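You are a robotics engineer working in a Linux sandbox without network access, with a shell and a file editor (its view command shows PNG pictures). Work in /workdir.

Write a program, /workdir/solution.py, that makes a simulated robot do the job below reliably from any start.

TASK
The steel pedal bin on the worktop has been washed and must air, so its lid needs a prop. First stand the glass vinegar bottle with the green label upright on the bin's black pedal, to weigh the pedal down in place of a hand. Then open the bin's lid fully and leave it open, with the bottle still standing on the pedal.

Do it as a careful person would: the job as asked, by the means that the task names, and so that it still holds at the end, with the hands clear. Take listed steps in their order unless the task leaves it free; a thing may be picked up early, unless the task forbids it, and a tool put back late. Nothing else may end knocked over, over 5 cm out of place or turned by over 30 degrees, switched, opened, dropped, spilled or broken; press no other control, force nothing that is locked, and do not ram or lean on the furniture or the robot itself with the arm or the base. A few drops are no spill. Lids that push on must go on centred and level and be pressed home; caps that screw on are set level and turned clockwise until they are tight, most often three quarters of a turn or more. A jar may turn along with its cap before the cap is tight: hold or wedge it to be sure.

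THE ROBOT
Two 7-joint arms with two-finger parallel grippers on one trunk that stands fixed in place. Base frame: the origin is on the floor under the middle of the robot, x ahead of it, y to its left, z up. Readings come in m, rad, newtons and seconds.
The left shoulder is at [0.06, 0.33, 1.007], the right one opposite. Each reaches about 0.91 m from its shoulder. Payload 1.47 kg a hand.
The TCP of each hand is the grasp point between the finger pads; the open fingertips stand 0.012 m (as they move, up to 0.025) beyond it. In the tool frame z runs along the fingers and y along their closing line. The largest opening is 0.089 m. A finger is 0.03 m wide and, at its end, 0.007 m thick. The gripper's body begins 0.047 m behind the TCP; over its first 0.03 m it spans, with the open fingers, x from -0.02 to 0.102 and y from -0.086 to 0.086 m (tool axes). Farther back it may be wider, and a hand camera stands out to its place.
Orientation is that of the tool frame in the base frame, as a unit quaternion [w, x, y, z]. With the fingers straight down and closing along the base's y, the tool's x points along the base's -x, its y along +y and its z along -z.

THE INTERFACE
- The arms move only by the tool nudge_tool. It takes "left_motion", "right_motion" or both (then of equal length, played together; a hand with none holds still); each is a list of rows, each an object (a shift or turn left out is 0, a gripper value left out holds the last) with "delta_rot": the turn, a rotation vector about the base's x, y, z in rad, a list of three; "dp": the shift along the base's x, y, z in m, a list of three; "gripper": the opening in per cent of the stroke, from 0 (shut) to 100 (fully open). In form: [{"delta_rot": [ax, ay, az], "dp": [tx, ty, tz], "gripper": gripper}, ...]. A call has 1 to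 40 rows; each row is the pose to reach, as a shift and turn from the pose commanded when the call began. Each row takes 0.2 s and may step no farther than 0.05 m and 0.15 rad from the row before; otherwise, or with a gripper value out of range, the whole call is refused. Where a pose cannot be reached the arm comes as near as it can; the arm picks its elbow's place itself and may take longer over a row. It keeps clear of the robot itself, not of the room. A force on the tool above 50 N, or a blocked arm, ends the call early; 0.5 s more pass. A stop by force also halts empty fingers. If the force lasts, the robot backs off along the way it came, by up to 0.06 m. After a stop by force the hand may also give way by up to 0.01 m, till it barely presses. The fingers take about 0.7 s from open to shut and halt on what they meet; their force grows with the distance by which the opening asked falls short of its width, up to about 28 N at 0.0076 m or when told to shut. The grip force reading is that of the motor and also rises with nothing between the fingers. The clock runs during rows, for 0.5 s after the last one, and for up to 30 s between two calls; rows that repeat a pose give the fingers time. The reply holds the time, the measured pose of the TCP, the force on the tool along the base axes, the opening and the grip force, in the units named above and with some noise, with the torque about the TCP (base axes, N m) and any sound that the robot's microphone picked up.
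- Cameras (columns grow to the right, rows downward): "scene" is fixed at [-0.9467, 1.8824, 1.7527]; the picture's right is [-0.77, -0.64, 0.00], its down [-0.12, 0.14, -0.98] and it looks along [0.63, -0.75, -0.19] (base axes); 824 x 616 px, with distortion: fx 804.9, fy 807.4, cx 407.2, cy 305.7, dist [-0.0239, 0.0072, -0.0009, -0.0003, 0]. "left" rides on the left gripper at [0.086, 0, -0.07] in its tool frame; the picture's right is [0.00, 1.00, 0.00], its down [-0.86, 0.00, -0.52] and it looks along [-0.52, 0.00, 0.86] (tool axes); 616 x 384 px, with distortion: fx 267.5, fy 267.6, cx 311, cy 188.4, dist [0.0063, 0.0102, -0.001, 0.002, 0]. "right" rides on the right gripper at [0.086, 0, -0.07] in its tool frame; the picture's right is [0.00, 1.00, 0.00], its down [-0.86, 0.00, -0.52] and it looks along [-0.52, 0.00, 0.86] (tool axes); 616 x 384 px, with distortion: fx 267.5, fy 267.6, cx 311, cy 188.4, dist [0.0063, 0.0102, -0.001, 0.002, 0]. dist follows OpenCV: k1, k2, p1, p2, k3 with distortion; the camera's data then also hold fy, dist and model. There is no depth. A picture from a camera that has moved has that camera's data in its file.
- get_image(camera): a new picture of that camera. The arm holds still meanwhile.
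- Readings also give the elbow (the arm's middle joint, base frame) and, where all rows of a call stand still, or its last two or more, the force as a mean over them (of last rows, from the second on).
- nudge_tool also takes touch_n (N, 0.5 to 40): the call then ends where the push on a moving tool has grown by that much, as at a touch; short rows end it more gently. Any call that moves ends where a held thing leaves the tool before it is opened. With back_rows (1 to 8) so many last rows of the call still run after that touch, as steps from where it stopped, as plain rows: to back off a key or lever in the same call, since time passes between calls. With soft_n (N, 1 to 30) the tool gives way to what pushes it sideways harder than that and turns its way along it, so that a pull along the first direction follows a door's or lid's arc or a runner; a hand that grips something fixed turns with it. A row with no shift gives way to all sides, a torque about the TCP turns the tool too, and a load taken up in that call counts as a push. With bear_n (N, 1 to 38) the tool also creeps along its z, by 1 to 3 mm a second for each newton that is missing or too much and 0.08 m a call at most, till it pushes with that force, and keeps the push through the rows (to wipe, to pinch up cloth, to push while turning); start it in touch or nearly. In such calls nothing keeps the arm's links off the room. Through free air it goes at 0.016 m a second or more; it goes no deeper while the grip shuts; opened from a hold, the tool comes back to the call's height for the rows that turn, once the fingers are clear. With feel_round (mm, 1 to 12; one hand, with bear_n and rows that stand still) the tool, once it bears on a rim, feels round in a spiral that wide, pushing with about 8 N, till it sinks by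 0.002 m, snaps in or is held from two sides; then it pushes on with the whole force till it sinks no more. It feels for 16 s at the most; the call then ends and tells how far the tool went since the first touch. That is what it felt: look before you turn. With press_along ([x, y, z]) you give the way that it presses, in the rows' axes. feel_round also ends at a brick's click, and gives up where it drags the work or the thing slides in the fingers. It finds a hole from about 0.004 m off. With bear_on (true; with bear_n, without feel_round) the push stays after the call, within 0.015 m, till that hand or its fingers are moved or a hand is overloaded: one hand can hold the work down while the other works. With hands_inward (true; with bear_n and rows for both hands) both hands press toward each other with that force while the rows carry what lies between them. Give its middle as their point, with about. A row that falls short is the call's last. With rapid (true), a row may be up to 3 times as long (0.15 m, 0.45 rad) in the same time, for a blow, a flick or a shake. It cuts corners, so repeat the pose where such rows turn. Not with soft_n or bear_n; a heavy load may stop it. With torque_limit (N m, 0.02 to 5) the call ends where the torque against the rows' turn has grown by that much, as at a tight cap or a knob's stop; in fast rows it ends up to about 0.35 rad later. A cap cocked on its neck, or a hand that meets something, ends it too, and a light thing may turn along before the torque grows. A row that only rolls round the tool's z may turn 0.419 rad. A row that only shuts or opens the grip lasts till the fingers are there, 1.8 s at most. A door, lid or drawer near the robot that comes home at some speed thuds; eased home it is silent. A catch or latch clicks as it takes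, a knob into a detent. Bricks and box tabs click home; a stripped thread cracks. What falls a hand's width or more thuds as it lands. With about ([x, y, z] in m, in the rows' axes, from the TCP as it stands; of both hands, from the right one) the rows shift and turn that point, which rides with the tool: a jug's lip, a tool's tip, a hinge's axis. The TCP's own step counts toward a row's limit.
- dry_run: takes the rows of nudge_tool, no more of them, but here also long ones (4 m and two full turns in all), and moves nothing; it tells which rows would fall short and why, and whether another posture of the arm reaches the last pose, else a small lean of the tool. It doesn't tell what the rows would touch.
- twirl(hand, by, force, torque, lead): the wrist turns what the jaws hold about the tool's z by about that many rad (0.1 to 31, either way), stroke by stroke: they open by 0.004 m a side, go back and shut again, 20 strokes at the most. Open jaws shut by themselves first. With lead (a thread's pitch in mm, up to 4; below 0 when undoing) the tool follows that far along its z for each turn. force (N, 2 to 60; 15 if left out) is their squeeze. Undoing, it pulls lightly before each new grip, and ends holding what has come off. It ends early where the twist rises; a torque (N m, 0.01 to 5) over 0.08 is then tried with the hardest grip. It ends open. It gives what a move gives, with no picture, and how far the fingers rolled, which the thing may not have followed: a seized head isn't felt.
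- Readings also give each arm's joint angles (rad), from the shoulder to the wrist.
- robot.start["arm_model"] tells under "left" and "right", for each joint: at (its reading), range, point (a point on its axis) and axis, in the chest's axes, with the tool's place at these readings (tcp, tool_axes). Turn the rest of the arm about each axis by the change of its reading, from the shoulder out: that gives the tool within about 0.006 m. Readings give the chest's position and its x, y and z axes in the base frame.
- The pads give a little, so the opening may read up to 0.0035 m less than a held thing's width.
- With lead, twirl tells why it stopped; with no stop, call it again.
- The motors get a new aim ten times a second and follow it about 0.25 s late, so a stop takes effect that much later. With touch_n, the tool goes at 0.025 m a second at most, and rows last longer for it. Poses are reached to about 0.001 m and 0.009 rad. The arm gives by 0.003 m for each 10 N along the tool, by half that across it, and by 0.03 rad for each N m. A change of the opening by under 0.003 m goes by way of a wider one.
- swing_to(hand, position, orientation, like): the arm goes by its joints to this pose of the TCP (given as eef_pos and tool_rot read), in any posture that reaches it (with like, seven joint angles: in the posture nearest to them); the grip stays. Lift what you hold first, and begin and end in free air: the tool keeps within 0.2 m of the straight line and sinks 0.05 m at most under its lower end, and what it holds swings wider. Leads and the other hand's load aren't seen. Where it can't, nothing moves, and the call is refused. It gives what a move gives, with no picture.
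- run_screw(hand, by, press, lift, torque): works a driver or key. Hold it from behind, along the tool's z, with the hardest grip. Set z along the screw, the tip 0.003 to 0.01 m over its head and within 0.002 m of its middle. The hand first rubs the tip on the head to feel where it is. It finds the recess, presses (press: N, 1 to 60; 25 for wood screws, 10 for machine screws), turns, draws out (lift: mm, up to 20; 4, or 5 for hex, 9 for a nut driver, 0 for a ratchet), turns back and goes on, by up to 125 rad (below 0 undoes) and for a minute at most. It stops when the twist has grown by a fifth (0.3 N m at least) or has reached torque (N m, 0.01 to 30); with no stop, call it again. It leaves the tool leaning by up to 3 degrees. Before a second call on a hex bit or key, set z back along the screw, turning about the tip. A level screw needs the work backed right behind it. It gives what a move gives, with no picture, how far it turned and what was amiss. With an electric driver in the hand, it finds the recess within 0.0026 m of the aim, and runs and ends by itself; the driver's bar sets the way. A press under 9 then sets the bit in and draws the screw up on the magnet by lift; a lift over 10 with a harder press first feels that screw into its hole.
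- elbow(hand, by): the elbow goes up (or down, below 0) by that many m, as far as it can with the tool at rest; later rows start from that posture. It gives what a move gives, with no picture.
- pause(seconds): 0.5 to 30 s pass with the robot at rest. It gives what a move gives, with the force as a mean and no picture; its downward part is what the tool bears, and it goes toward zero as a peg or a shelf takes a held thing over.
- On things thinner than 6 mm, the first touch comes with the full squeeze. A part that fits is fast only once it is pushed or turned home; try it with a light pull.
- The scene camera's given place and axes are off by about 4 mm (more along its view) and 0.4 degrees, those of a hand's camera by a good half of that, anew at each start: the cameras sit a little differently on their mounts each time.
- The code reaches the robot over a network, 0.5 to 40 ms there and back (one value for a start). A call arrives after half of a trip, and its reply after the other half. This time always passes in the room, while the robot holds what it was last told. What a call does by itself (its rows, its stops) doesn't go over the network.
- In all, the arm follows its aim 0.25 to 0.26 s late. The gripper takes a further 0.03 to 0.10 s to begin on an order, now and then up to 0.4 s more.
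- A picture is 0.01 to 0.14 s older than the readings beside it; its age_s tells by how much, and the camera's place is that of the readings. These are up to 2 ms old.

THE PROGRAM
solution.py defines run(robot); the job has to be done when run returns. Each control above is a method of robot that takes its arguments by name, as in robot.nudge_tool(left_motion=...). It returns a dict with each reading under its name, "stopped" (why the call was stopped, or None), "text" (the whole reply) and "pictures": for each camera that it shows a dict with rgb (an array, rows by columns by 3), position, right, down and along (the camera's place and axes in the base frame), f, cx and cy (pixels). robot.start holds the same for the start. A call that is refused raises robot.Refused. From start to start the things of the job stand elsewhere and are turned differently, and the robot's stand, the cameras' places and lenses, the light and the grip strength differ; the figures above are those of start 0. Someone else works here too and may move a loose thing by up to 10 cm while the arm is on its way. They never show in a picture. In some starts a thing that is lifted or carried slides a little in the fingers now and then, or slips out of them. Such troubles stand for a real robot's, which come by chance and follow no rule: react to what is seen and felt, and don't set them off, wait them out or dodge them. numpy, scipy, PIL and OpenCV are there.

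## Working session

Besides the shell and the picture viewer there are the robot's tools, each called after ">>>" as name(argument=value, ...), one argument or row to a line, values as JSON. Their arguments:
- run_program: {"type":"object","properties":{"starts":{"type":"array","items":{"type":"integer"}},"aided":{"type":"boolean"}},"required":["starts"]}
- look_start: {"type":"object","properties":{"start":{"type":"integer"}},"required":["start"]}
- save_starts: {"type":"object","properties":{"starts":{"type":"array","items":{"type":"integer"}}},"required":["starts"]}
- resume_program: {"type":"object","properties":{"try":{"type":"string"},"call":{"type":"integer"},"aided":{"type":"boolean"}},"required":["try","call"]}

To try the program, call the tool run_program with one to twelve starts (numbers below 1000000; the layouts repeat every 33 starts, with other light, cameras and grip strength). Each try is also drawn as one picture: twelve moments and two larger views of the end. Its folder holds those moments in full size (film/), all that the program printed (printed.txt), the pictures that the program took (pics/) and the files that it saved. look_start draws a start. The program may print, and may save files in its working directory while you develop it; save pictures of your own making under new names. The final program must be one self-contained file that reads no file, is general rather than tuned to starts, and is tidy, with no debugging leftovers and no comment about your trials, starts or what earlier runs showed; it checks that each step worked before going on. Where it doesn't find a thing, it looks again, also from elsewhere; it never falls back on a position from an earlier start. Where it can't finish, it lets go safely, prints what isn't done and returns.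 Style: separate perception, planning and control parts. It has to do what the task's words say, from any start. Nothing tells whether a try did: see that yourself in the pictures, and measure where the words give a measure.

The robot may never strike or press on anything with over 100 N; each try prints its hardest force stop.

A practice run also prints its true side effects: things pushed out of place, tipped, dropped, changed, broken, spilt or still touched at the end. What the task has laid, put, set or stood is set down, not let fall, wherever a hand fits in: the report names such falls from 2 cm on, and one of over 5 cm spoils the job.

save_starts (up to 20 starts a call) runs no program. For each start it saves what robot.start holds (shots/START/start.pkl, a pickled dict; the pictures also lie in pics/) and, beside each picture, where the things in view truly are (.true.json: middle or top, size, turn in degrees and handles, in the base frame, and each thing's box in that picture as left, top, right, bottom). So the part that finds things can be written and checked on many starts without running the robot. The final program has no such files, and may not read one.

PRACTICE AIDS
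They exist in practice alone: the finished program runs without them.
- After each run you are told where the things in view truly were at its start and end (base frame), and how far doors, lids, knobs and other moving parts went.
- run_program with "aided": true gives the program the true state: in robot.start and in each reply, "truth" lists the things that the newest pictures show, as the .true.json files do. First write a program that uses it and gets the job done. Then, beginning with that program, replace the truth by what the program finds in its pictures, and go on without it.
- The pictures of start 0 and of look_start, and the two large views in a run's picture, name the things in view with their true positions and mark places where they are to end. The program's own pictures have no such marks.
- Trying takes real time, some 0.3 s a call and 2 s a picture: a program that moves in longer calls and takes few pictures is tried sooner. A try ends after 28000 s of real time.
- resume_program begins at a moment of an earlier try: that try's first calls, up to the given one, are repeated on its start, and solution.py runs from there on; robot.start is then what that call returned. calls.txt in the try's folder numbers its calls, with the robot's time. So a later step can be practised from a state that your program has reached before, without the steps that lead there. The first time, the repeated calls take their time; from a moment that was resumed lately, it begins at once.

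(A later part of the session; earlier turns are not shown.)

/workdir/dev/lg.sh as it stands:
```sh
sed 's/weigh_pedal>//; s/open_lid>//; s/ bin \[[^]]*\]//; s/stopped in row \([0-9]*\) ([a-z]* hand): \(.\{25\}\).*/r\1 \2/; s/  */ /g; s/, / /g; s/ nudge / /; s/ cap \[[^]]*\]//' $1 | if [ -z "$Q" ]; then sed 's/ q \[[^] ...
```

```bash
cd /workdir/dev; ./lg.sh ../runs/016_start20/log.txt | cut -c1-200; for s in 19 21; do echo; grep -h '  \.\.' ../runs/016_start$s/log.txt | tr -d '\n' | sed 's/  */ /g'; done
```

```text
 .. place [0.56 0.62 0.914] [73.3 28.3]
1 t15 l survey>survey_bin>look_at>travel>travel p [0.3531 0.4313 1.3156] F [-0.1 0.5 0.3] T [0.0 0.02 0.0] w 0.0886 B [0.021 0.3833 0.116 ] tilt 0 lid -0.0 
 PLAN left cost 1.76 rise 0.00 dev 0.01 
2 IMG left survey>survey_bin>look_at B [0.021 0.3833 0.116 ] tilt 0 lid -0.0
 .. fitbin 79/153
 .. yaw [27.7 12.7]
3 t22 l survey>look_at>travel>travel p [0.464 0.3268 1.3174] F [1.7 -0.2 -0.7] T [0.01 -0.03 -0.01] w 0.0886 B [0.021 0.3833 0.116 ] tilt 0 lid -0.0 
 PLAN left cost 0.05 rise 0.00 dev 0.01 
4 IMG left survey>look_at B [0.021 0.3833 0.116 ] tilt 0 lid -0.0
 .. fitbin 87/135
 .. yaw [23.8 11.6]
 .. fb 11/40 12/80
 .. fb 22/23 49/70
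5 t32 l plan_carry>travel>travel p [0.7361 0.3246 1.248] F [0.2 0.4 0.1] T [0.0 -0.01 0.02] w 0.0886 B [0.021 0.3833 0.116 ] tilt 0 lid -0.0 
6 t33 elbow l plan_carry>travel>travel p [0.7362 0.3246 1.248] F [0.1 0.3 -0.5] T [0.0 -0.03 0.0] w 0.0886 B [0.021 0.3833 0.116 ] tilt 0 lid -0.0 
7 t34 elbow l plan_carry>travel>travel p [0.7362 0.3245 1.2478] F [0.5 -0.1 -0.2] T [0.0 0.03 0.01] w 0.0886 B [0.021 0.3833 0.116 ] tilt 0 lid -0.0 
8 t35 elbow l plan_carry>travel>travel p [0.7362 0.3246 1.2478] F [0.3 -0.2 0.5] T [0.0 -0.03 -0.02] w 0.0886 B [0.021 0.3833 0.116 ] tilt 0 lid -0.0 
 PLAN left cost 1.98 rise 1.00 dev 0.12 Carry(pitch=np.float64(0.8726646259971648) pick_yaw=np.float64(0.284575947969404) swivel=np.float64(0.4974538635777974) flank=1 to_pedal=True)
9 t37 l pick>grip p [0.7362 0.3245 1.2478] F [0.9 -0.6 0.2] T [0.01 -0.01 0.0] w 0.066 B [0.021 0.3833 0.116 ] tilt 0 lid -0.0 
10 IMG left pick>close_in B [0.021 0.3833 0.116 ] tilt 0 lid -0.0
 .. fb 37/39 33/52
 .. sight [ 0.7639 -0.5405 0.1062]
11 t39 l pick>close_in>reach p [0.7751 0.3355 1.1922] F [-0.6 -0.7 -0.2] T [-0.01 0.01 -0.03] w 0.066 B [0.021 0.3833 0.116 ] tilt 0 lid -0.0 
12 IMG left pick>close_in B [0.021 0.3833 0.116 ] tilt 0 lid -0.0
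 .. fb 37/40 33/50
 .. sight [ 0.323 0.0744 -0.2706]
13 t41 l pick>close_in>reach p [0.7937 0.3409 1.1627] F [1.0 0.1 0.1] T [0.02 0.0 0.03] w 0.066 B [0.021 0.3833 0.116 ] tilt 0 lid -0.0 
14 IMG left pick>close_in B [0.021 0.3833 0.116 ] tilt 0 lid -0.0
 .. fb 34/41 36/52
 .. sight [ 0.4023 -0.1236 -0.1715]
15 IMG scene pick>close_in B [0.021 0.3833 0.116 ] tilt 0 lid -0.0
 .. moved? 25 here 72
16 t45 l pick>close_in>reach p [0.8156 0.3459 1.133] F [-0.5 0.5 -0.7] T [0.0 0.02 0.01] w 0.066 B [0.021 0.3833 0.116 ] tilt 0 lid -0.0 
17 t47 l pick>grip p [0.8156 0.3457 1.1332] F [-0.6 -1.4 1.1] T [-0.02 -0.04 0.01] w 0.0307 B [0.0203 0.3825 0.117 ] tilt 0 lid -0.0 
18 t49 l bring>carry p [0.8152 0.3463 1.1506] F [0.4 0.2 -7.7] T [-0.01 0.0 -0.04] w 0.0307 B [0.0196 0.3818 0.134 ] tilt 0 lid -0.0 
19 IMG left bring>watch B [0.0196 0.3818 0.134 ] tilt 0 lid -0.0
 .. held 13/22
 .. slide 0.1911
20 t63 l bring>carry p [0.5104 0.446 1.1513] F [0.1 0.5 -8.5] T [0.02 -0.01 -0.01] w 0.0307 B [0.1652 0.0962 0.135 ] tilt 0 lid -0.0 
21 IMG left bring>watch B [0.1652 0.0962 0.134 ] tilt 0 lid -0.0
 .. held 13/22
 .. slide 0.0486
 .. track 25/70 [ 1.9 0.9 -0.4]
 .. plumb [-0.9 -1.9 0.8]
22 t69 l bring>carry p [0.4534 0.5034 1.1927] F [0.0 -0.2 -8.8] T [0.02 0.03 -0.01] w 0.0307 B [0.1645 0.0148 0.176 ] tilt 0 lid -0.0 
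23 IMG left bring>watch B [0.1645 0.0148 0.176 ] tilt 0 lid -0.0
 .. held 14/22
 .. slide 0.0686
 .. track 42/72 [-0.8401 -0.3795 -0.8513]
24 t71 l bring>carry p [0.4546 0.5043 1.1916] F [0.5 0.6 -8.1] T [0.02 0.02 -0.01] w 0.0307 B [0.1631 0.0148 0.175 ] tilt 0 lid -0.0 
25 t74 l bring>set_against_wall p [0.4543 0.5037 1.192] F [-0.9 -0.3 -8.0] T [-0.13 0.08 -0.02] w 0.0307 B [0.1589 0.0163 0.175 ] tilt 3 lid -0.0 
26 t80 l bring>set_against_wall>set_down p [0.4538 0.5035 1.1782] F [0.4 0.2 -6.3] T [-0.1 0.09 -0.01] w 0.0307 B [0.1581 0.0156 0.162 ] tilt 3 lid -0.0 STOP r29 the force on the tool cha
27 t82 l bring>set_against_wall>set_down p [0.4539 0.5038 1.1782] F [-0.4 0.4 -3.9] T [-0.07 0.18 -0.03] w 0.0307 B [0.1581 0.0156 0.162 ] tilt 3 lid -0.0 
28 t84 l bring>release>grip p [0.4533 0.5036 1.1782] F [-0.2 0.1 0.6] T [0.04 0.04 -0.03] w 0.0529 B [0.1525 0.017 0.16 ] tilt 0 lid -0.0 
29 t87 l bring>release p [0.4118 0.4614 1.2634] F [-0.3 -0.4 1.1] T [-0.03 0.02 0.01] w 0.0529 B [0.1525 0.017 0.16 ] tilt 0 lid -0.0 
30 IMG left weigh_pedal B [0.1525 0.017 0.16 ] tilt 0 lid -0.0
 .. track 56/89 [-0.5697 -0.7699 0.903 ]
 .. fb 38/40 27/42
 .. stands [0.1525 0.0178 0.044 ]
31 t96 l plan_opening>travel>travel p [0.3926 0.4612 1.2693] F [-0.6 -0.4 0.0] T [-0.01 -0.02 0.0] w 0.0529 B [0.1525 0.017 0.16 ] tilt 0 lid -0.0 
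32 t97 elbow l plan_opening>travel>travel p [0.3929 0.4611 1.2692] F [0.2 0.4 0.0] T [0.01 0.01 -0.01] w 0.0529 B [0.1525 0.017 0.16 ] tilt 0 lid -0.0 
33 t98 elbow l plan_opening>travel>travel p [0.3928 0.4612 1.2693] F [-0.4 -0.6 -0.5] T [0.01 0.02 0.01] w 0.0529 B [0.1525 0.017 0.16 ] tilt 0 lid -0.0 
34 t98 elbow l plan_opening>travel>travel p [0.3928 0.4612 1.2692] F [-0.1 0.1 -0.5] T [0.03 0.01 0.01] w 0.0529 B [0.1525 0.017 0.16 ] tilt 0 lid -0.0 
 PLAN left cost 2.48 rise 1.00 dev 0.10 Opening(skew=np.float64(0.2617993877991494) first_pitch=np.float64(0.6632251157578453) last_pitch=np.float64(0.17453292519943295) lever=0.2)
35 t100 l plan_opening>grip p [0.3928 0.4612 1.2692] F [0.7 1.1 -0.2] T [-0.02 -0.03 0.01] w 0.0 B [0.1525 0.017 0.16 ] tilt 0 lid -0.0 
36 t102 l raise_lid>get_under_tab>reach p [0.4462 0.5123 1.2518] F [-0.5 0.4 0.6] T [-0.02 -0.01 0.04] w 0.0 B [0.1525 0.017 0.16 ] tilt 0 lid -0.0 
37 t107 l raise_lid>get_under_tab p [0.4549 0.5204 1.2518] F [0.4 -0.7 -0.3] T [0.0 0.02 -0.01] w 0.0 B [0.1525 0.017 0.16 ] tilt 0 lid 0.5 STOP r20 the force on the tool cha
 .. gap -0.0002
38 t109 l raise_lid>get_under_tab>reach p [0.45 0.515 1.2518] F [0.1 0.9 -0.4] T [-0.02 -0.02 0.0] w 0.0 B [0.1525 0.017 0.16 ] tilt 0 lid -0.0 
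39 t117 l raise_lid p [0.4803 0.5474 1.4028] F [-0.3 -1.0 0.6] T [0.0 0.02 0.01] w 0.0 B [0.1589 0.0163 0.146 ] tilt 3 lid 34.1 
40 t124 l raise_lid p [0.546 0.6114 1.4797] F [-0.9 -0.4 0.3] T [0.01 -0.04 0.0] w 0.0 B [0.1652 0.017 0.132 ] tilt 7 lid 68.2 
41 t126 pause l raise_lid p [0.546 0.6113 1.4797] F [0.2 1.5 0.2] T [-0.02 0.02 -0.02] w 0.0 q B [0.1652 0.017 0.132 ] tilt 7 lid 68.2 
42 t128 l push_lid p [0.5556 0.6224 1.4247] F [0.0 0.2 -0.6] T [0.01 0.0 -0.02] w 0.0 B [0.1652 0.017 0.132 ] tilt 7 lid 68.2 
43 t134 l push_lid p [0.6215 0.687 1.4546] F [0.0 0.0 -0.4] T [0.04 -0.03 -0.02] w 0.0 B [0.1652 0.017 0.132 ] tilt 7 lid 87.0 
44 t143 l push_lid p [0.639 0.705 1.4542] F [-0.7 -1.0 0.9] T [0.02 0.01 0.04] w 0.0 B [0.1652 0.017 0.132 ] tilt 7 lid 94.0 
45 t144 l push_lid p [0.639 0.705 1.4542] F [-0.2 -0.6 -0.4] T [0.06 0.03 -0.01] w 0.0 B [0.1652 0.017 0.132 ] tilt 7 lid 94.0 STOP r2 the force on the tool cha
46 t147 l push_lid p [0.5372 0.5303 1.4766] F [0.3 -0.1 -1.1] T [0.02 0.01 0.01] w 0.0 B [0.1652 0.017 0.132 ] tilt 7 lid 94.0 
47 IMG left inspect B [0.1652 0.017 0.132 ] tilt 7 lid 94.0
48 IMG scene inspect B [0.1652 0.017 0.132 ] tilt 7 lid 94.0
49 t153 l inspect>look_at>travel>travel p [0.3927 0.3659 1.3481] F [0.7 -0.5 -0.7] T [0.03 0.04 0.01] w 0.0 B [0.1652 0.017 0.132 ] tilt 7 lid 94.0 
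 PLAN left cost 0.44 rise 0.00 dev 0.01 
50 IMG left inspect>look_at B [0.1652 0.017 0.132 ] tilt 7 lid 94.0
 .. track 71/116 [ 0.8712 -0.4683 0.0338]
 .. lid [93. 71.] [95.8 45.3]
 .. fb 35/38 61/80
 .. fb 35/38 61/80
 .. end [0.1518 0.0174 0.0432]

 .. place [0.55 0.49 0.914] [77.6 32.3] .. fitbin 90/140 .. yaw [31.1 18. ] .. fitbin 98/145 .. yaw [24. 14.4] .. fb 37/39 55/80 .. fb 38/40 37/53 .. sight [-0.0516 -0.547 -0.2106] .. fb 36/40 34/50 .. sight [ 0.3569 0.1477 -0.2746] .. fb 34/40 34/52 .. sight [ 0.6949 0.4936 -0.4073] .. moved? 26 here 65 .. held 16/22 .. slide 0.3848 .. held 17/23 .. slide -0.0301 .. track 27/71 [ 0.0439 -0.3867 0.2589] .. plumb [ 1.6 0.1 -1.3] .. held 17/23 .. slide 0.3036 .. track 51/72 [-0.2266 0.377 -0.8624] .. track 62/90 [-0.3823 -0.2212 -0.3139] .. fb 38/40 36/43 .. stands [0.151 0.021 0.044] .. gap 0.0005 .. track 71/115 [-1.0978 0.1047 0.0353] .. lid [92. 52.] [83. 35.4] .. fb 37/38 67/80 .. fb 37/38 67/80 .. end [0.1503 0.0206 0.0428]
 .. place [0.62 0.49 0.914] [81.5 43.5] .. fitbin 88/153 .. yaw [31.4 18.6] .. fitbin 96/144 .. yaw [25.6 13.3] .. fb 14/25 18/80 .. fb 11/40 14/80 .. fb 35/40 59/80 .. fb 37/40 23/32 .. sight [7.1 4. 0.5] .. fb 36/40 25/36 .. sight [-1.9 -0.6 1.1] .. fb 35/40 29/38 .. sight [-0.8145 -0.3311 0.3385] .. moved? 18 here 74 .. held 10/22 .. slide 0.8359 .. held 11/22 .. slide 0.7222 .. track 34/72 [-1.4026 0.5134 -0.0033] .. plumb [-0.5 -1.9 0.6] .. held 11/22 .. slide 0.823 .. track 52/67 [-1.8 -1.7 -0. ] .. track 59/82 [-0.4208 0.2429 1.241 ] .. fb 38/40 21/30 .. stands [0.1493 0.0222 0.044 ] .. gap 0.005 .. track 80/115 [-2.5 0.7 -1. ] .. lid [93. 32.] [90.5 28.6] .. fb 36/38 59/80 .. fb 36/38 59/80 .. end [0.1491 0.0225 0.0415]
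```

View /workdir/runs/016_start20/film.png

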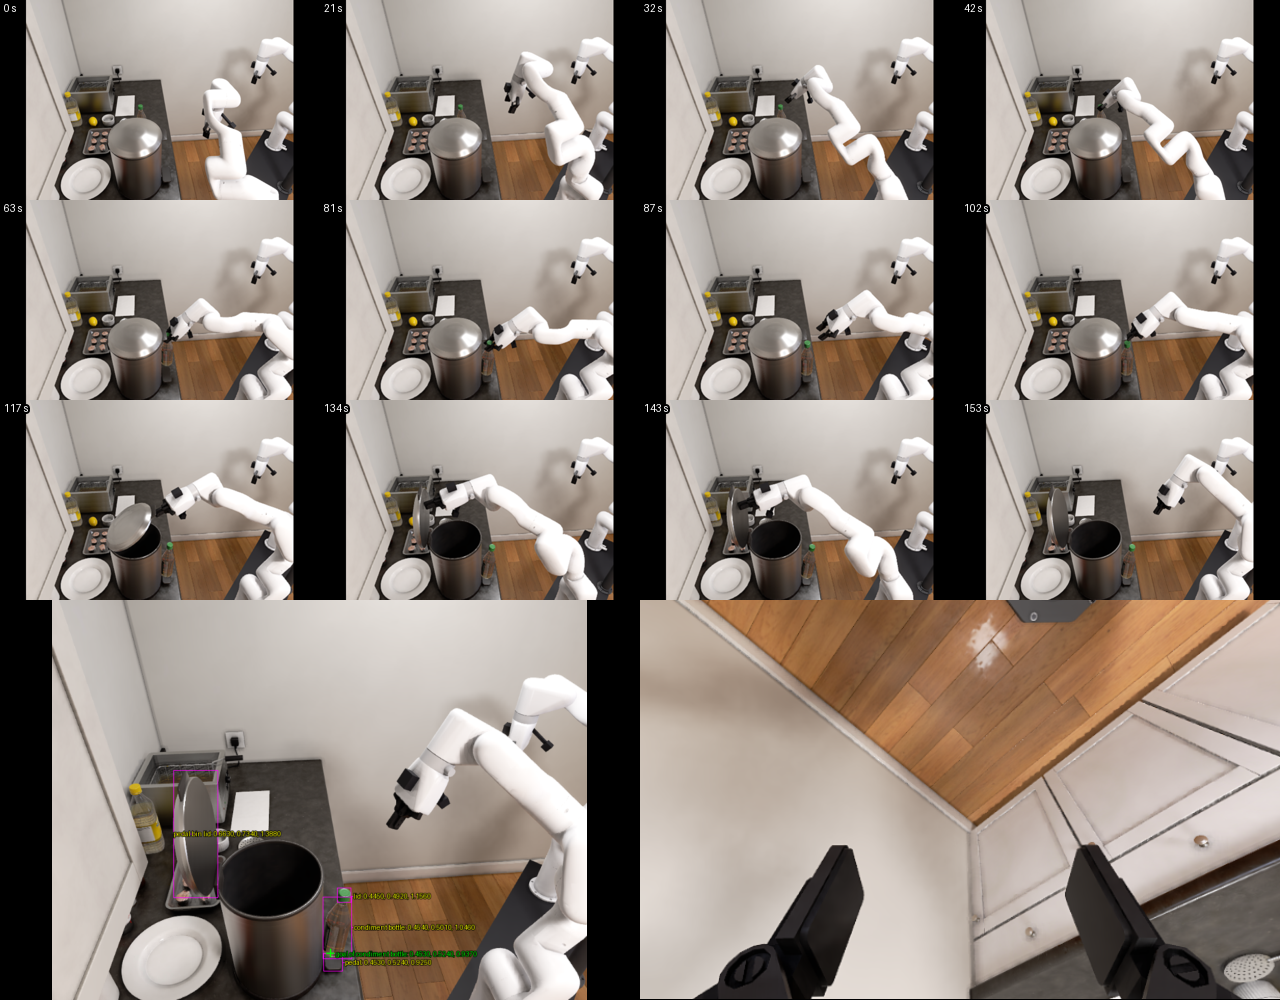

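```bash
cd /workdir; for d in runs/00[3-9]* runs/01[012]*; do echo "$d: $(grep -h 'release' $d/log.txt 2>/dev/null | tail -1 | grep -o 'B \[[^]]*\] tilt [0-9]*')  $(tail -2 $d/printed.txt | tr '\n' ' ' | cut -c1-200)"; done; head -c 1500 dev/e7.py; cat shots/20/pics/000_scene.true.json | head -c 2500
```

```text
runs/003_start0:   t 9.9 p [0.3996, 0.3292, 1.2399] F [-0.2, 0.4, -0.1] T [0.02, -0.02, 0.0] w 0.0889 0.0 q [1.428, -1.206, -0.396, 2.152, -1.035, 1.698, -2.307] None t 11.2 p [0.4005, 0.3161, 1.1403] F [0.6, 1.1, -0.1]
runs/004_start0:        pedal bin lid {'centre': [0.589, 0.5, 1.277], 'now': -0.0}      pedal bin {'centre': [0.59, 0.5, 1.086], 'tilt': 0} 
runs/005_start0:        pedal {'centre': [0.427, 0.487, 0.953], 'now': -0.0}      pedal bin lid {'centre': [0.721, 0.534, 1.388], 'now': 94.0} 
runs/006_start0:        pedal {'centre': [0.44, 0.5, 0.953], 'now': -0.0}      pedal bin lid {'centre': [0.652, 0.5, 1.373], 'now': 53.6} 
runs/007_start0:        pedal {'centre': [0.441, 0.5, 0.925], 'now': 6.5}      pedal bin lid {'centre': [0.681, 0.5, 1.385], 'now': 68.2} 
runs/008_start0:     d 7.0 base u 143.7 v -31.4 r 147.1 [-0.03, -0.03, 0.0] [-0.1, 0.4, -9.4] [0.441, 0.469, 1.079] 0   d 8.0 base u 143.6 v -30.9 r 146.9 [0.01, 0.12, -0.02] [-0.8, 0.1, -8.8] [0.441, 0.469, 1.079] 0 
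runs/009_start0: B [0.152 0.018 0.16 ] tilt 0  Done: the bottle stands on the pedal and the lid is fully open. 79 calls; cpu 13 B [0.165 0.018 0.132] tilt 7 cap [0.177 0.018 0.242] bin [0.59 0.5 ] lid 94.0 
runs/010_start0: B [0.152 0.02  0.16 ] tilt 0  Done: the bottle stands on the pedal and the lid is fully open. 82 calls; cpu 11 B [0.165 0.02  0.132] tilt 7 cap [0.178 0.02  0.242] bin [0.59 0.5 ] lid 94.0 
runs/010_start23: B [0.153 0.016 0.16 ] tilt 0  Done: the bottle stands on the pedal and the lid is fully open. 92 calls; cpu 13 B [0.165 0.016 0.132] tilt 7 cap [0.178 0.016 0.242] bin [0.39 0.6 ] lid 94.0 
runs/010_start7: B [0.1518 0.0247 0.16  ] tilt 0  Done: the bottle stands on the pedal and the lid is fully open. 89 calls; cpu 11 B [0.1652 0.024  0.132 ] tilt 7 cap [0.1779 0.024  0.242 ] bin [0.63  0.205] lid 94.0 
runs/011_start3:   -0.05 [ 2.381 -0.843 -0.382  1.005 -0.981  2.794 -1.974] [-0.046] [ 0.207 -0.445  1.24 ] [0. 0. 0.] None 1.5999999999999979 chest axes: [[1.0, 0.0002, -0.0001], [-0.0002, 1.0, -0.0001], [0.0001, 0.000
runs/012_start1:   Not done: the bottle is not on the pedal under an open lid (the bottle was not found). 10 calls; cpu 5  
runs/012_start10: B [0.1574 0.0163 0.16  ] tilt 0  Done: the bottle stands on the pedal and the lid is fully open. 79 calls; cpu 11 B [0.1702 0.0163 0.131 ] tilt 7 cap [0.1829 0.0163 0.241 ] bin [ 0.559 -0.559] lid 94.0 
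runs/012_start11: B [0.152 0.014 0.16 ] tilt 0  Done: the bottle stands on the pedal and the lid is fully open. 70 calls; cpu 11 B [0.165 0.014 0.132] tilt 7 cap [0.178 0.014 0.242] bin [0.05 0.84] lid 94.0 
runs/012_start12: B [0.154 0.01  0.16 ] tilt 0  Done: the bottle stands on the pedal and the lid is fully open. 67 calls; cpu 13 B [0.167 0.01  0.131] tilt 7 cap [0.18  0.01  0.242] bin [ 0.59 -0.3 ] lid 94.0 
runs/012_start2: B [0.153 0.009 0.16 ] tilt 0  Done: the bottle stands on the pedal and the lid is fully open. 75 calls; cpu 11 B [0.166 0.009 0.132] tilt 7 cap [0.179 0.009 0.242] bin [ 0.45 -0.74] lid 94.0 
runs/012_start3: B [0.1539 0.0113 0.16  ] tilt 0  Done: the bottle stands on the pedal and the lid is fully open. 66 calls; cpu 9 B [0.1666 0.0113 0.132 ] tilt 7 cap [0.1787 0.0106 0.242 ] bin [0.63  0.488] lid 94.0 
runs/012_start4: B [0.1532 0.0148 0.16  ] tilt 0  Done: the bottle stands on the pedal and the lid is fully open. 71 calls; cpu 10 B [0.1666 0.0156 0.131 ] tilt 7 cap [0.1787 0.0148 0.242 ] bin [0.488 0.559] lid 94.0 
runs/012_start5: B [0.1532 0.0163 0.16  ] tilt 0  Done: the bottle stands on the pedal and the lid is fully open. 66 calls; cpu 9 B [0.1659 0.0163 0.132 ] tilt 7 cap [0.1787 0.0163 0.242 ] bin [0.63  0.488] lid 94.0 
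runs/012_start6:   Not done: the bottle is not on the pedal under an open lid (no arm can bring the bottle to the pedal). 4 calls; cpu 10 B [0.183 0.391 0.116] tilt 0 cap [0.183 0.391 0.227] bin [0.4  0.69] lid -0.0 
runs/012_start7:   Not done: the bottle is not on the pedal under an open lid (the bottle was not found). 10 calls; cpu 4  
runs/012_start8: B [0.1525 0.0141 0.16  ] tilt 0  Done: the bottle stands on the pedal and the lid is fully open. 71 calls; cpu 9 B [0.1652 0.0141 0.132 ] tilt 7 cap [0.1779 0.0141 0.242 ] bin [0.559 0.488] lid 94.0 
runs/012_start9: B [0.1525 0.0184 0.16  ] tilt 0  Done: the bottle stands on the pedal and the lid is fully open. 75 calls; cpu 10 B [0.1652 0.0184 0.132 ] tilt 7 cap [0.1779 0.0184 0.242 ] bin [0.559 0.63 ] lid 94.0 

def run(robot):
    np.set_printoptions(precision=3,suppress=True,linewidth=200)
    body=Body(robot);arm=body.arms['right'];ch=arm.chain
    p,R=arm.pose
    arm.follow([(p+[0,0,.1],R)])
    p,R=arm.pose
    q=arm.joints[None]
    for a in np.arange(1,9)*.2:
        pose=(p,turn(a*UP)@R)
        r=robot.dry_run(right_motion=[{'delta_rot':[0,0,.2]}])
        st=arm.follow([pose])
        for _ in range(4): q=ch.step(q,pose[0][None],pose[1][None])[0]
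        print('%.1f'%a,arm.joints,q[0],np.linalg.norm(turn_vector(arm.pose[1]@pose[1].T)).round(3),st,r['text'][-100:])
    arm.follow([(p,turn(.8*UP)@R),(p,R)]);print('back',arm.joints)
    for by in(-.04,-.04,.08,.05,.05,-.02,-.05,.1):
        q0=arm.joints;h0=ch.elbow_height(q0[None]);t0=body.reading['time_s']
        try: st=body.call('elbow',hand='right',by=by)
        except robot.Refused as e: st=str(e)
        print(by,arm.joints,ch.elbow_height(arm.joints[None])-h0,arm.read('elbow'),arm.pose[0]-p,st,body.reading['time_s']-t0,body.reading['text'].split('\n')[-1][:100])
{"time_s": 0.0, "things": [{"name": "condiment bottle", "centre": [0.815, 0.344, 1.03], "size": [0.066, 0.066, 0.233], "yaw": 34.0, "tilt": 0, "foot_top_z": [0.914, 1.147], "box": [340, 333, 370, 366]}, {"name": "pedal", "centre": [0.453, 0.523, 0.953], "handles": [[0.45, 0.521, 0.958]], "moves": "turns", "axis": [0.71, -0.71, 0.0], "pivot": [0.626, 0.697, 0.95], "now": -0.0, "shut_open": [0.0, 6.0], "box": [417, 513, 448, 563]}, {"name": "pedal bin lid", "centre": [0.558, 0.629, 1.277], "handles": [[0.462, 0.532, 1.265]], "moves": "turns", "axis": [-0.71, 0.71, 0.0], "pivot": [0.647, 0.718, 1.263], "now": -0.0, "shut_open": [0.0, 94.0], "box": [252, 363, 435, 491]}, {"name": "pedal bin", "centre": [0.559, 0.629, 1.086], "size": [0.25, 0.25, 0.345], "yaw": -45.0, "tilt": 0, "foot_top_z": [0.914, 1.259], "box": [249, 405, 419, 621]}]}
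```

```bash
cd /workdir; cat runs/008_start0/printed.txt | cut -c1-120; head -40 dev/e6.py
```

```text
lat 0
  d -3.0 base u 156.4 v -2.1 r 156.4 [0.03, 0.04, 0.0] [0.3, 1.1, -8.2] [0.43, 0.499, 1.08] 1
  d -2.0 base u 156.4 v -1.7 r 156.4 [0.03, 0.05, 0.02] [-0.9, 0.7, -8.1] [0.43, 0.499, 1.08] 1
  d -1.0 base u 155.6 v -1.4 r 155.6 [-0.03, 0.02, 0.0] [0.5, 0.5, -8.8] [0.431, 0.499, 1.08] 1
  d 0.0 base u 153.5 v -2.1 r 153.5 [-0.01, 0.02, -0.01] [0.5, 0.2, -8.5] [0.433, 0.498, 1.081] 1
  d 1.0 base u 153.2 v -2.3 r 153.2 [0.0, 0.05, -0.05] [1.2, -0.4, -8.0] [0.433, 0.498, 1.08] 1
  d 2.0 base u 152.4 v -2.3 r 152.4 [0.09, 0.14, 0.02] [-0.1, 0.7, -8.3] [0.434, 0.497, 1.08] 1
  d 3.0 base u 151.7 v -2.0 r 151.7 [0.07, 0.1, -0.01] [0.1, -0.3, -8.2] [0.434, 0.496, 1.08] 1
  d 4.0 base u 150.9 v -3.0 r 150.9 [-0.01, 0.22, -0.01] [-1.3, 1.1, -8.8] [0.435, 0.496, 1.08] 1
lat 0.012
  d -3.0 base u 156.1 v 9.4 r 156.4 [0.01, 0.05, -0.02] [-0.6, 0.0, -9.0] [0.429, 0.509, 1.079] 1
  d -2.0 base u 155.2 v 9.5 r 155.5 [0.05, 0.04, -0.02] [-0.5, 0.7, -7.9] [0.43, 0.509, 1.08] 1
  d -1.0 base u 153.6 v 9.1 r 153.8 [0.02, 0.04, -0.01] [0.1, -0.1, -9.1] [0.431, 0.508, 1.079] 1
  d 0.0 base u 152.8 v 9.1 r 153.0 [0.04, 0.01, 0.04] [-0.2, 0.3, -8.0] [0.432, 0.508, 1.079] 1
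  d 1.0 base u 151.9 v 9.4 r 152.2 [0.02, -0.01, -0.03] [-0.5, -0.3, -7.9] [0.433, 0.509, 1.08] 1
  d 2.0 base u 150.6 v 8.8 r 150.8 [0.02, 0.04, -0.01] [0.8, 0.5, -9.1] [0.434, 0.508, 1.08] 1
  d 3.0 base u 149.8 v 9.2 r 150.1 [0.04, 0.07, -0.03] [0.0, 0.0, -9.2] [0.435, 0.508, 1.08] 1
  d 4.0 base u 149.5 v 9.1 r 149.8 [0.0, 0.13, -0.02] [-0.5, -0.1, -8.3] [0.435, 0.508, 1.08] 1
  d 5.0 base u 148.1 v 10.0 r 148.4 [0.02, 0.25, -0.02] [-0.9, 0.3, -7.9] [0.436, 0.509, 1.08] 0
lat 0.024
  d -3.0 base u 153.5 v 21.5 r 155.0 [0.04, 0.03, 0.0] [-0.2, 0.7, -8.2] [0.43, 0.522, 1.079] 1
  d -2.0 base u 152.8 v 21.6 r 154.3 [-0.02, -0.02, -0.02] [0.3, -0.3, -7.9] [0.431, 0.522, 1.08] 1
  d -1.0 base u 151.8 v 21.7 r 153.3 [0.0, 0.02, -0.01] [0.4, -0.5, -9.4] [0.432, 0.522, 1.08] 1
  d 0.0 base u 150.9 v 21.9 r 152.5 [0.0, 0.04, 0.03] [0.2, 0.2, -7.8] [0.433, 0.522, 1.08] 1
  d 1.0 base u 150.4 v 22.1 r 152.0 [-0.01, -0.01, 0.03] [-1.2, 0.5, -7.2] [0.433, 0.522, 1.08] 1
  d 2.0 base u 149.0 v 21.4 r 150.5 [0.02, 0.02, -0.03] [0.7, -0.5, -9.0] [0.435, 0.521, 1.08] 1
  d 3.0 base u 147.5 v 22.1 r 149.1 [-0.03, -0.02, -0.01] [0.5, 0.2, -9.6] [0.436, 0.522, 1.08] 1
  d 4.0 base u 148.5 v 24.2 r 150.5 [-0.02, 0.0, 0.0] [0.3, 0.7, -9.2] [0.436, 0.523, 1.08] 0
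  d 5.0 base u 146.7 v 23.4 r 148.5 [0.03, -0.02, -0.02] [1.0, 0.5, -8.5] [0.438, 0.523, 1.08] 0
  d 6.0 base u 146.0 v 23.6 r 147.9 [0.01, 0.01, 0.0] [-0.6, 0.3, -8.5] [0.438, 0.523, 1.08] 0
  d 7.0 base u 145.8 v 23.8 r 147.7 [0.0, 0.03, -0.01] [0.0, -0.2, -8.6] [0.439, 0.523, 1.08] 0
  d 8.0 base u 145.9 v 23.5 r 147.8 [0.04, 0.16, -0.04] [-1.7, 0.8, -7.7] [0.439, 0.523, 1.08] 1
lat 0.036
  d -3.0 base u 153.0 v 35.5 r 157.1 [0.02, -0.01, 0.02] [-0.3, 0.2, -8.9] [0.431, 0.535, 1.08] 0
  d -2.0 base u 152.1 v 35.6 r 156.2 [0.01, 0.01, -0.01] [-0.5, 0.3, -8.2] [0.432, 0.535, 1.079] 0
  d -1.0 base u 150.4 v 35.9 r 154.6 [-0.02, -0.01, 0.0] [-0.2, -0.8, -8.4] [0.434, 0.535, 1.08] 0
  d 0.0 base u 150.3 v 35.4 r 154.4 [0.02, -0.02, 0.01] [0.5, 0.2, -8.2] [0.434, 0.535, 1.08] 0
  d 1.0 base u 149.1 v 34.6 r 153.1 [0.01, -0.03, 0.02] [-0.1, -0.4, -7.7] [0.435, 0.534, 1.079] 0
  d 2.0 base u 148.2 v 34.9 r 152.2 [0.0, -0.03, -0.01] [-0.3, 0.7, -8.2] [0.436, 0.534, 1.08] 0
  d 3.0 base u 147.1 v 35.1 r 151.2 [0.01, -0.02, 0.0] [0.2, 0.3, -8.5] [0.437, 0.535, 1.08] 0
  d 4.0 base u 145.6 v 35.3 r 149.8 [0.03, -0.01, -0.02] [-0.3, -0.4, -8.1] [0.439, 0.535, 1.079] 0
  d 5.0 base u 144.9 v 35.3 r 149.1 [0.0, 0.03, -0.03] [-0.6, -0.6, -8.6] [0.44, 0.535, 1.079] 0
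  d 6.0 base u 143.9 v 35.3 r 148.2 [0.03, 0.0, -0.02] [0.4, -0.6, -8.7] [0.44, 0.535, 1.079] 0
  d 7.0 base u 143.2 v 35.3 r 147.5 [0.03, 0.0, -0.02] [-0.6, 0.2, -9.1] [0.441, 0.535, 1.079] 0
  d 8.0 base u 143.0 v 34.7 r 147.1 [-0.01, 0.15, 0.01] [-2.3, -0.7, -8.9] [0.441, 0.535, 1.079] 0
lat -0.018
  d -3.0 base u 155.4 v -19.5 r 156.6 [0.01, -0.02, -0.04] [-0.4, -0.2, -8.9] [0.429, 0.48, 1.08] 0
  d -2.0 base u 154.7 v -19.2 r 155.9 [-0.01, -0.01, -0.02] [0.5, 0.2, -8.3] [0.43, 0.48, 1.08] 0
  d -1.0 base u 153.6 v -19.0 r 154.8 [0.02, 0.04, 0.02] [0.4, 0.2, -9.2] [0.431, 0.48, 1.079] 0
  d 0.0 base u 152.1 v -19.2 r 153.3 [-0.02, -0.01, -0.02] [0.0, 0.1, -8.3] [0.432, 0.48, 1.08] 0
  d 1.0 base u 151.2 v -19.0 r 152.4 [0.0, -0.02, 0.03] [0.6, -0.7, -9.3] [0.433, 0.48, 1.079] 0
  d 2.0 base u 151.2 v -19.0 r 152.4 [-0.01, 0.0, 0.0] [-0.8, -0.9, -7.9] [0.433, 0.48, 1.079] 0
  d 3.0 base u 150.4 v -18.8 r 151.6 [0.03, -0.02, -0.01] [-0.4, -0.1, -8.3] [0.434, 0.481, 1.079] 0
  d 4.0 base u 148.4 v -18.9 r 149.6 [-0.01, -0.01, 0.0] [0.0, -0.5, -8.8] [0.436, 0.481, 1.079] 0
  d 5.0 base u 147.8 v -18.8 r 149.0 [-0.01, 0.0, 0.02] [-0.7, -0.6, -8.1] [0.437, 0.481, 1.08] 0
  d 6.0 base u 147.0 v -18.6 r 148.2 [0.0, -0.03, -0.01] [1.2, -0.2, -8.1] [0.438, 0.481, 1.08] 0
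  d 7.0 base u 146.0 v -18.4 r 147.1 [-0.01, 0.02, 0.02] [-0.3, 0.4, -8.0] [0.438, 0.481, 1.079] 0
  d 8.0 base u 146.8 v -19.6 r 148.1 [-0.05, 0.15, -0.01] [-1.7, -0.1, -9.6] [0.438, 0.48, 1.08] 0
lat -0.03
  d -3.0 base u 154.3 v -30.8 r 157.3 [0.0, 0.01, -0.05] [-1.1, 0.3, -8.0] [0.43, 0.469, 1.08] 0
  d -2.0 base u 154.3 v -30.8 r 157.3 [0.01, 0.0, 0.01] [0.1, 0.3, -8.1] [0.43, 0.469, 1.08] 0
  d -1.0 base u 152.2 v -31.1 r 155.3 [0.01, 0.03, 0.01] [-0.1, 0.0, -8.0] [0.432, 0.469, 1.08] 0
  d 0.0 base u 150.9 v -31.7 r 154.2 [0.03, 0.02, 0.04] [0.5, -0.1, -8.2] [0.434, 0.468, 1.08] 0
  d 1.0 base u 150.9 v -31.7 r 154.2 [-0.01, 0.01, 0.0] [0.0, -0.5, -8.2] [0.434, 0.468, 1.08] 0
  d 2.0 base u 149.1 v -31.1 r 152.3 [-0.01, 0.0, 0.0] [-0.2, 0.3, -8.5] [0.435, 0.469, 1.08] 0
  d 3.0 base u 148.3 v -30.8 r 151.5 [-0.01, 0.05, -0.01] [0.4, -0.2, -8.8] [0.436, 0.469, 1.08] 0
  d 4.0 base u 147.5 v -30.7 r 150.7 [0.0, -0.02, -0.01] [-0.2, -0.2, -8.8] [0.437, 0.469, 1.079] 0
  d 5.0 base u 146.0 v -31.5 r 149.3 [0.04, 0.02, 0.0] [0.8, 0.6, -8.8] [0.438, 0.468, 1.079] 0
  d 6.0 base u 144.6 v -31.0 r 147.9 [-0.03, 0.0, -0.01] [0.5, -0.3, -8.1] [0.44, 0.469, 1.079] 0
  d 7.0 base u 143.7 v -31.4 r 147.1 [-0.03, -0.03, 0.0] [-0.1, 0.4, -9.4] [0.441, 0.469, 1.079] 0
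  d 8.0 base u 143.6 v -30.9 r 146.9 [0.01, 0.12, -0.02] [-0.8, 0.1, -8.8] [0.441, 0.469, 1.079] 0
def run(robot):
    x=X(robot,'left')
    x.pic('scene')
    x.show=lambda:None
    R0=toolR(0,50,False)
    R=Rot.from_euler('y',-1.5,degrees=True).as_matrix()@R0
    off=R0.T@np.array([-.0005,0,-.2215])
    for lat in [0,.012,.024,.036,-.018,-.03]:
        print('lat',lat)
        u0=np.sqrt(.1545**2-lat**2)
        x.go(np.array([.59-u0-.006,.5+lat,.964])-R@off,R,step=.005,hold=3)
        for d in np.arange(-.003,.0081,.001):
            l=x.go(np.array([.59-u0+d,.5+lat,.964])-R@off,R,hold=4)
            Rm=qR(l['left_tool_rot']);b=np.array(l['left_eef_pos'])+Rm@off
            t=[t for t in l['truth'] if t['name']=='condiment bottle'][0]
            print('  d %.1f'%(d*1e3),'base u %.1f v %.1f r %.1f'%((.59-b[0])*1e3,(b[1]-.5)*1e3,1e3*np.hypot(.59-b[0],b[1]-.5)),l['left_wrist_torque'],l['left_contact_force'],t['centre'],t['tilt'])
            if l['left_wrist_torque'][1]>(.2 if lat!=-.03 else 1): break
        x.go(x.p-[.008,0,0],step=.004)
```

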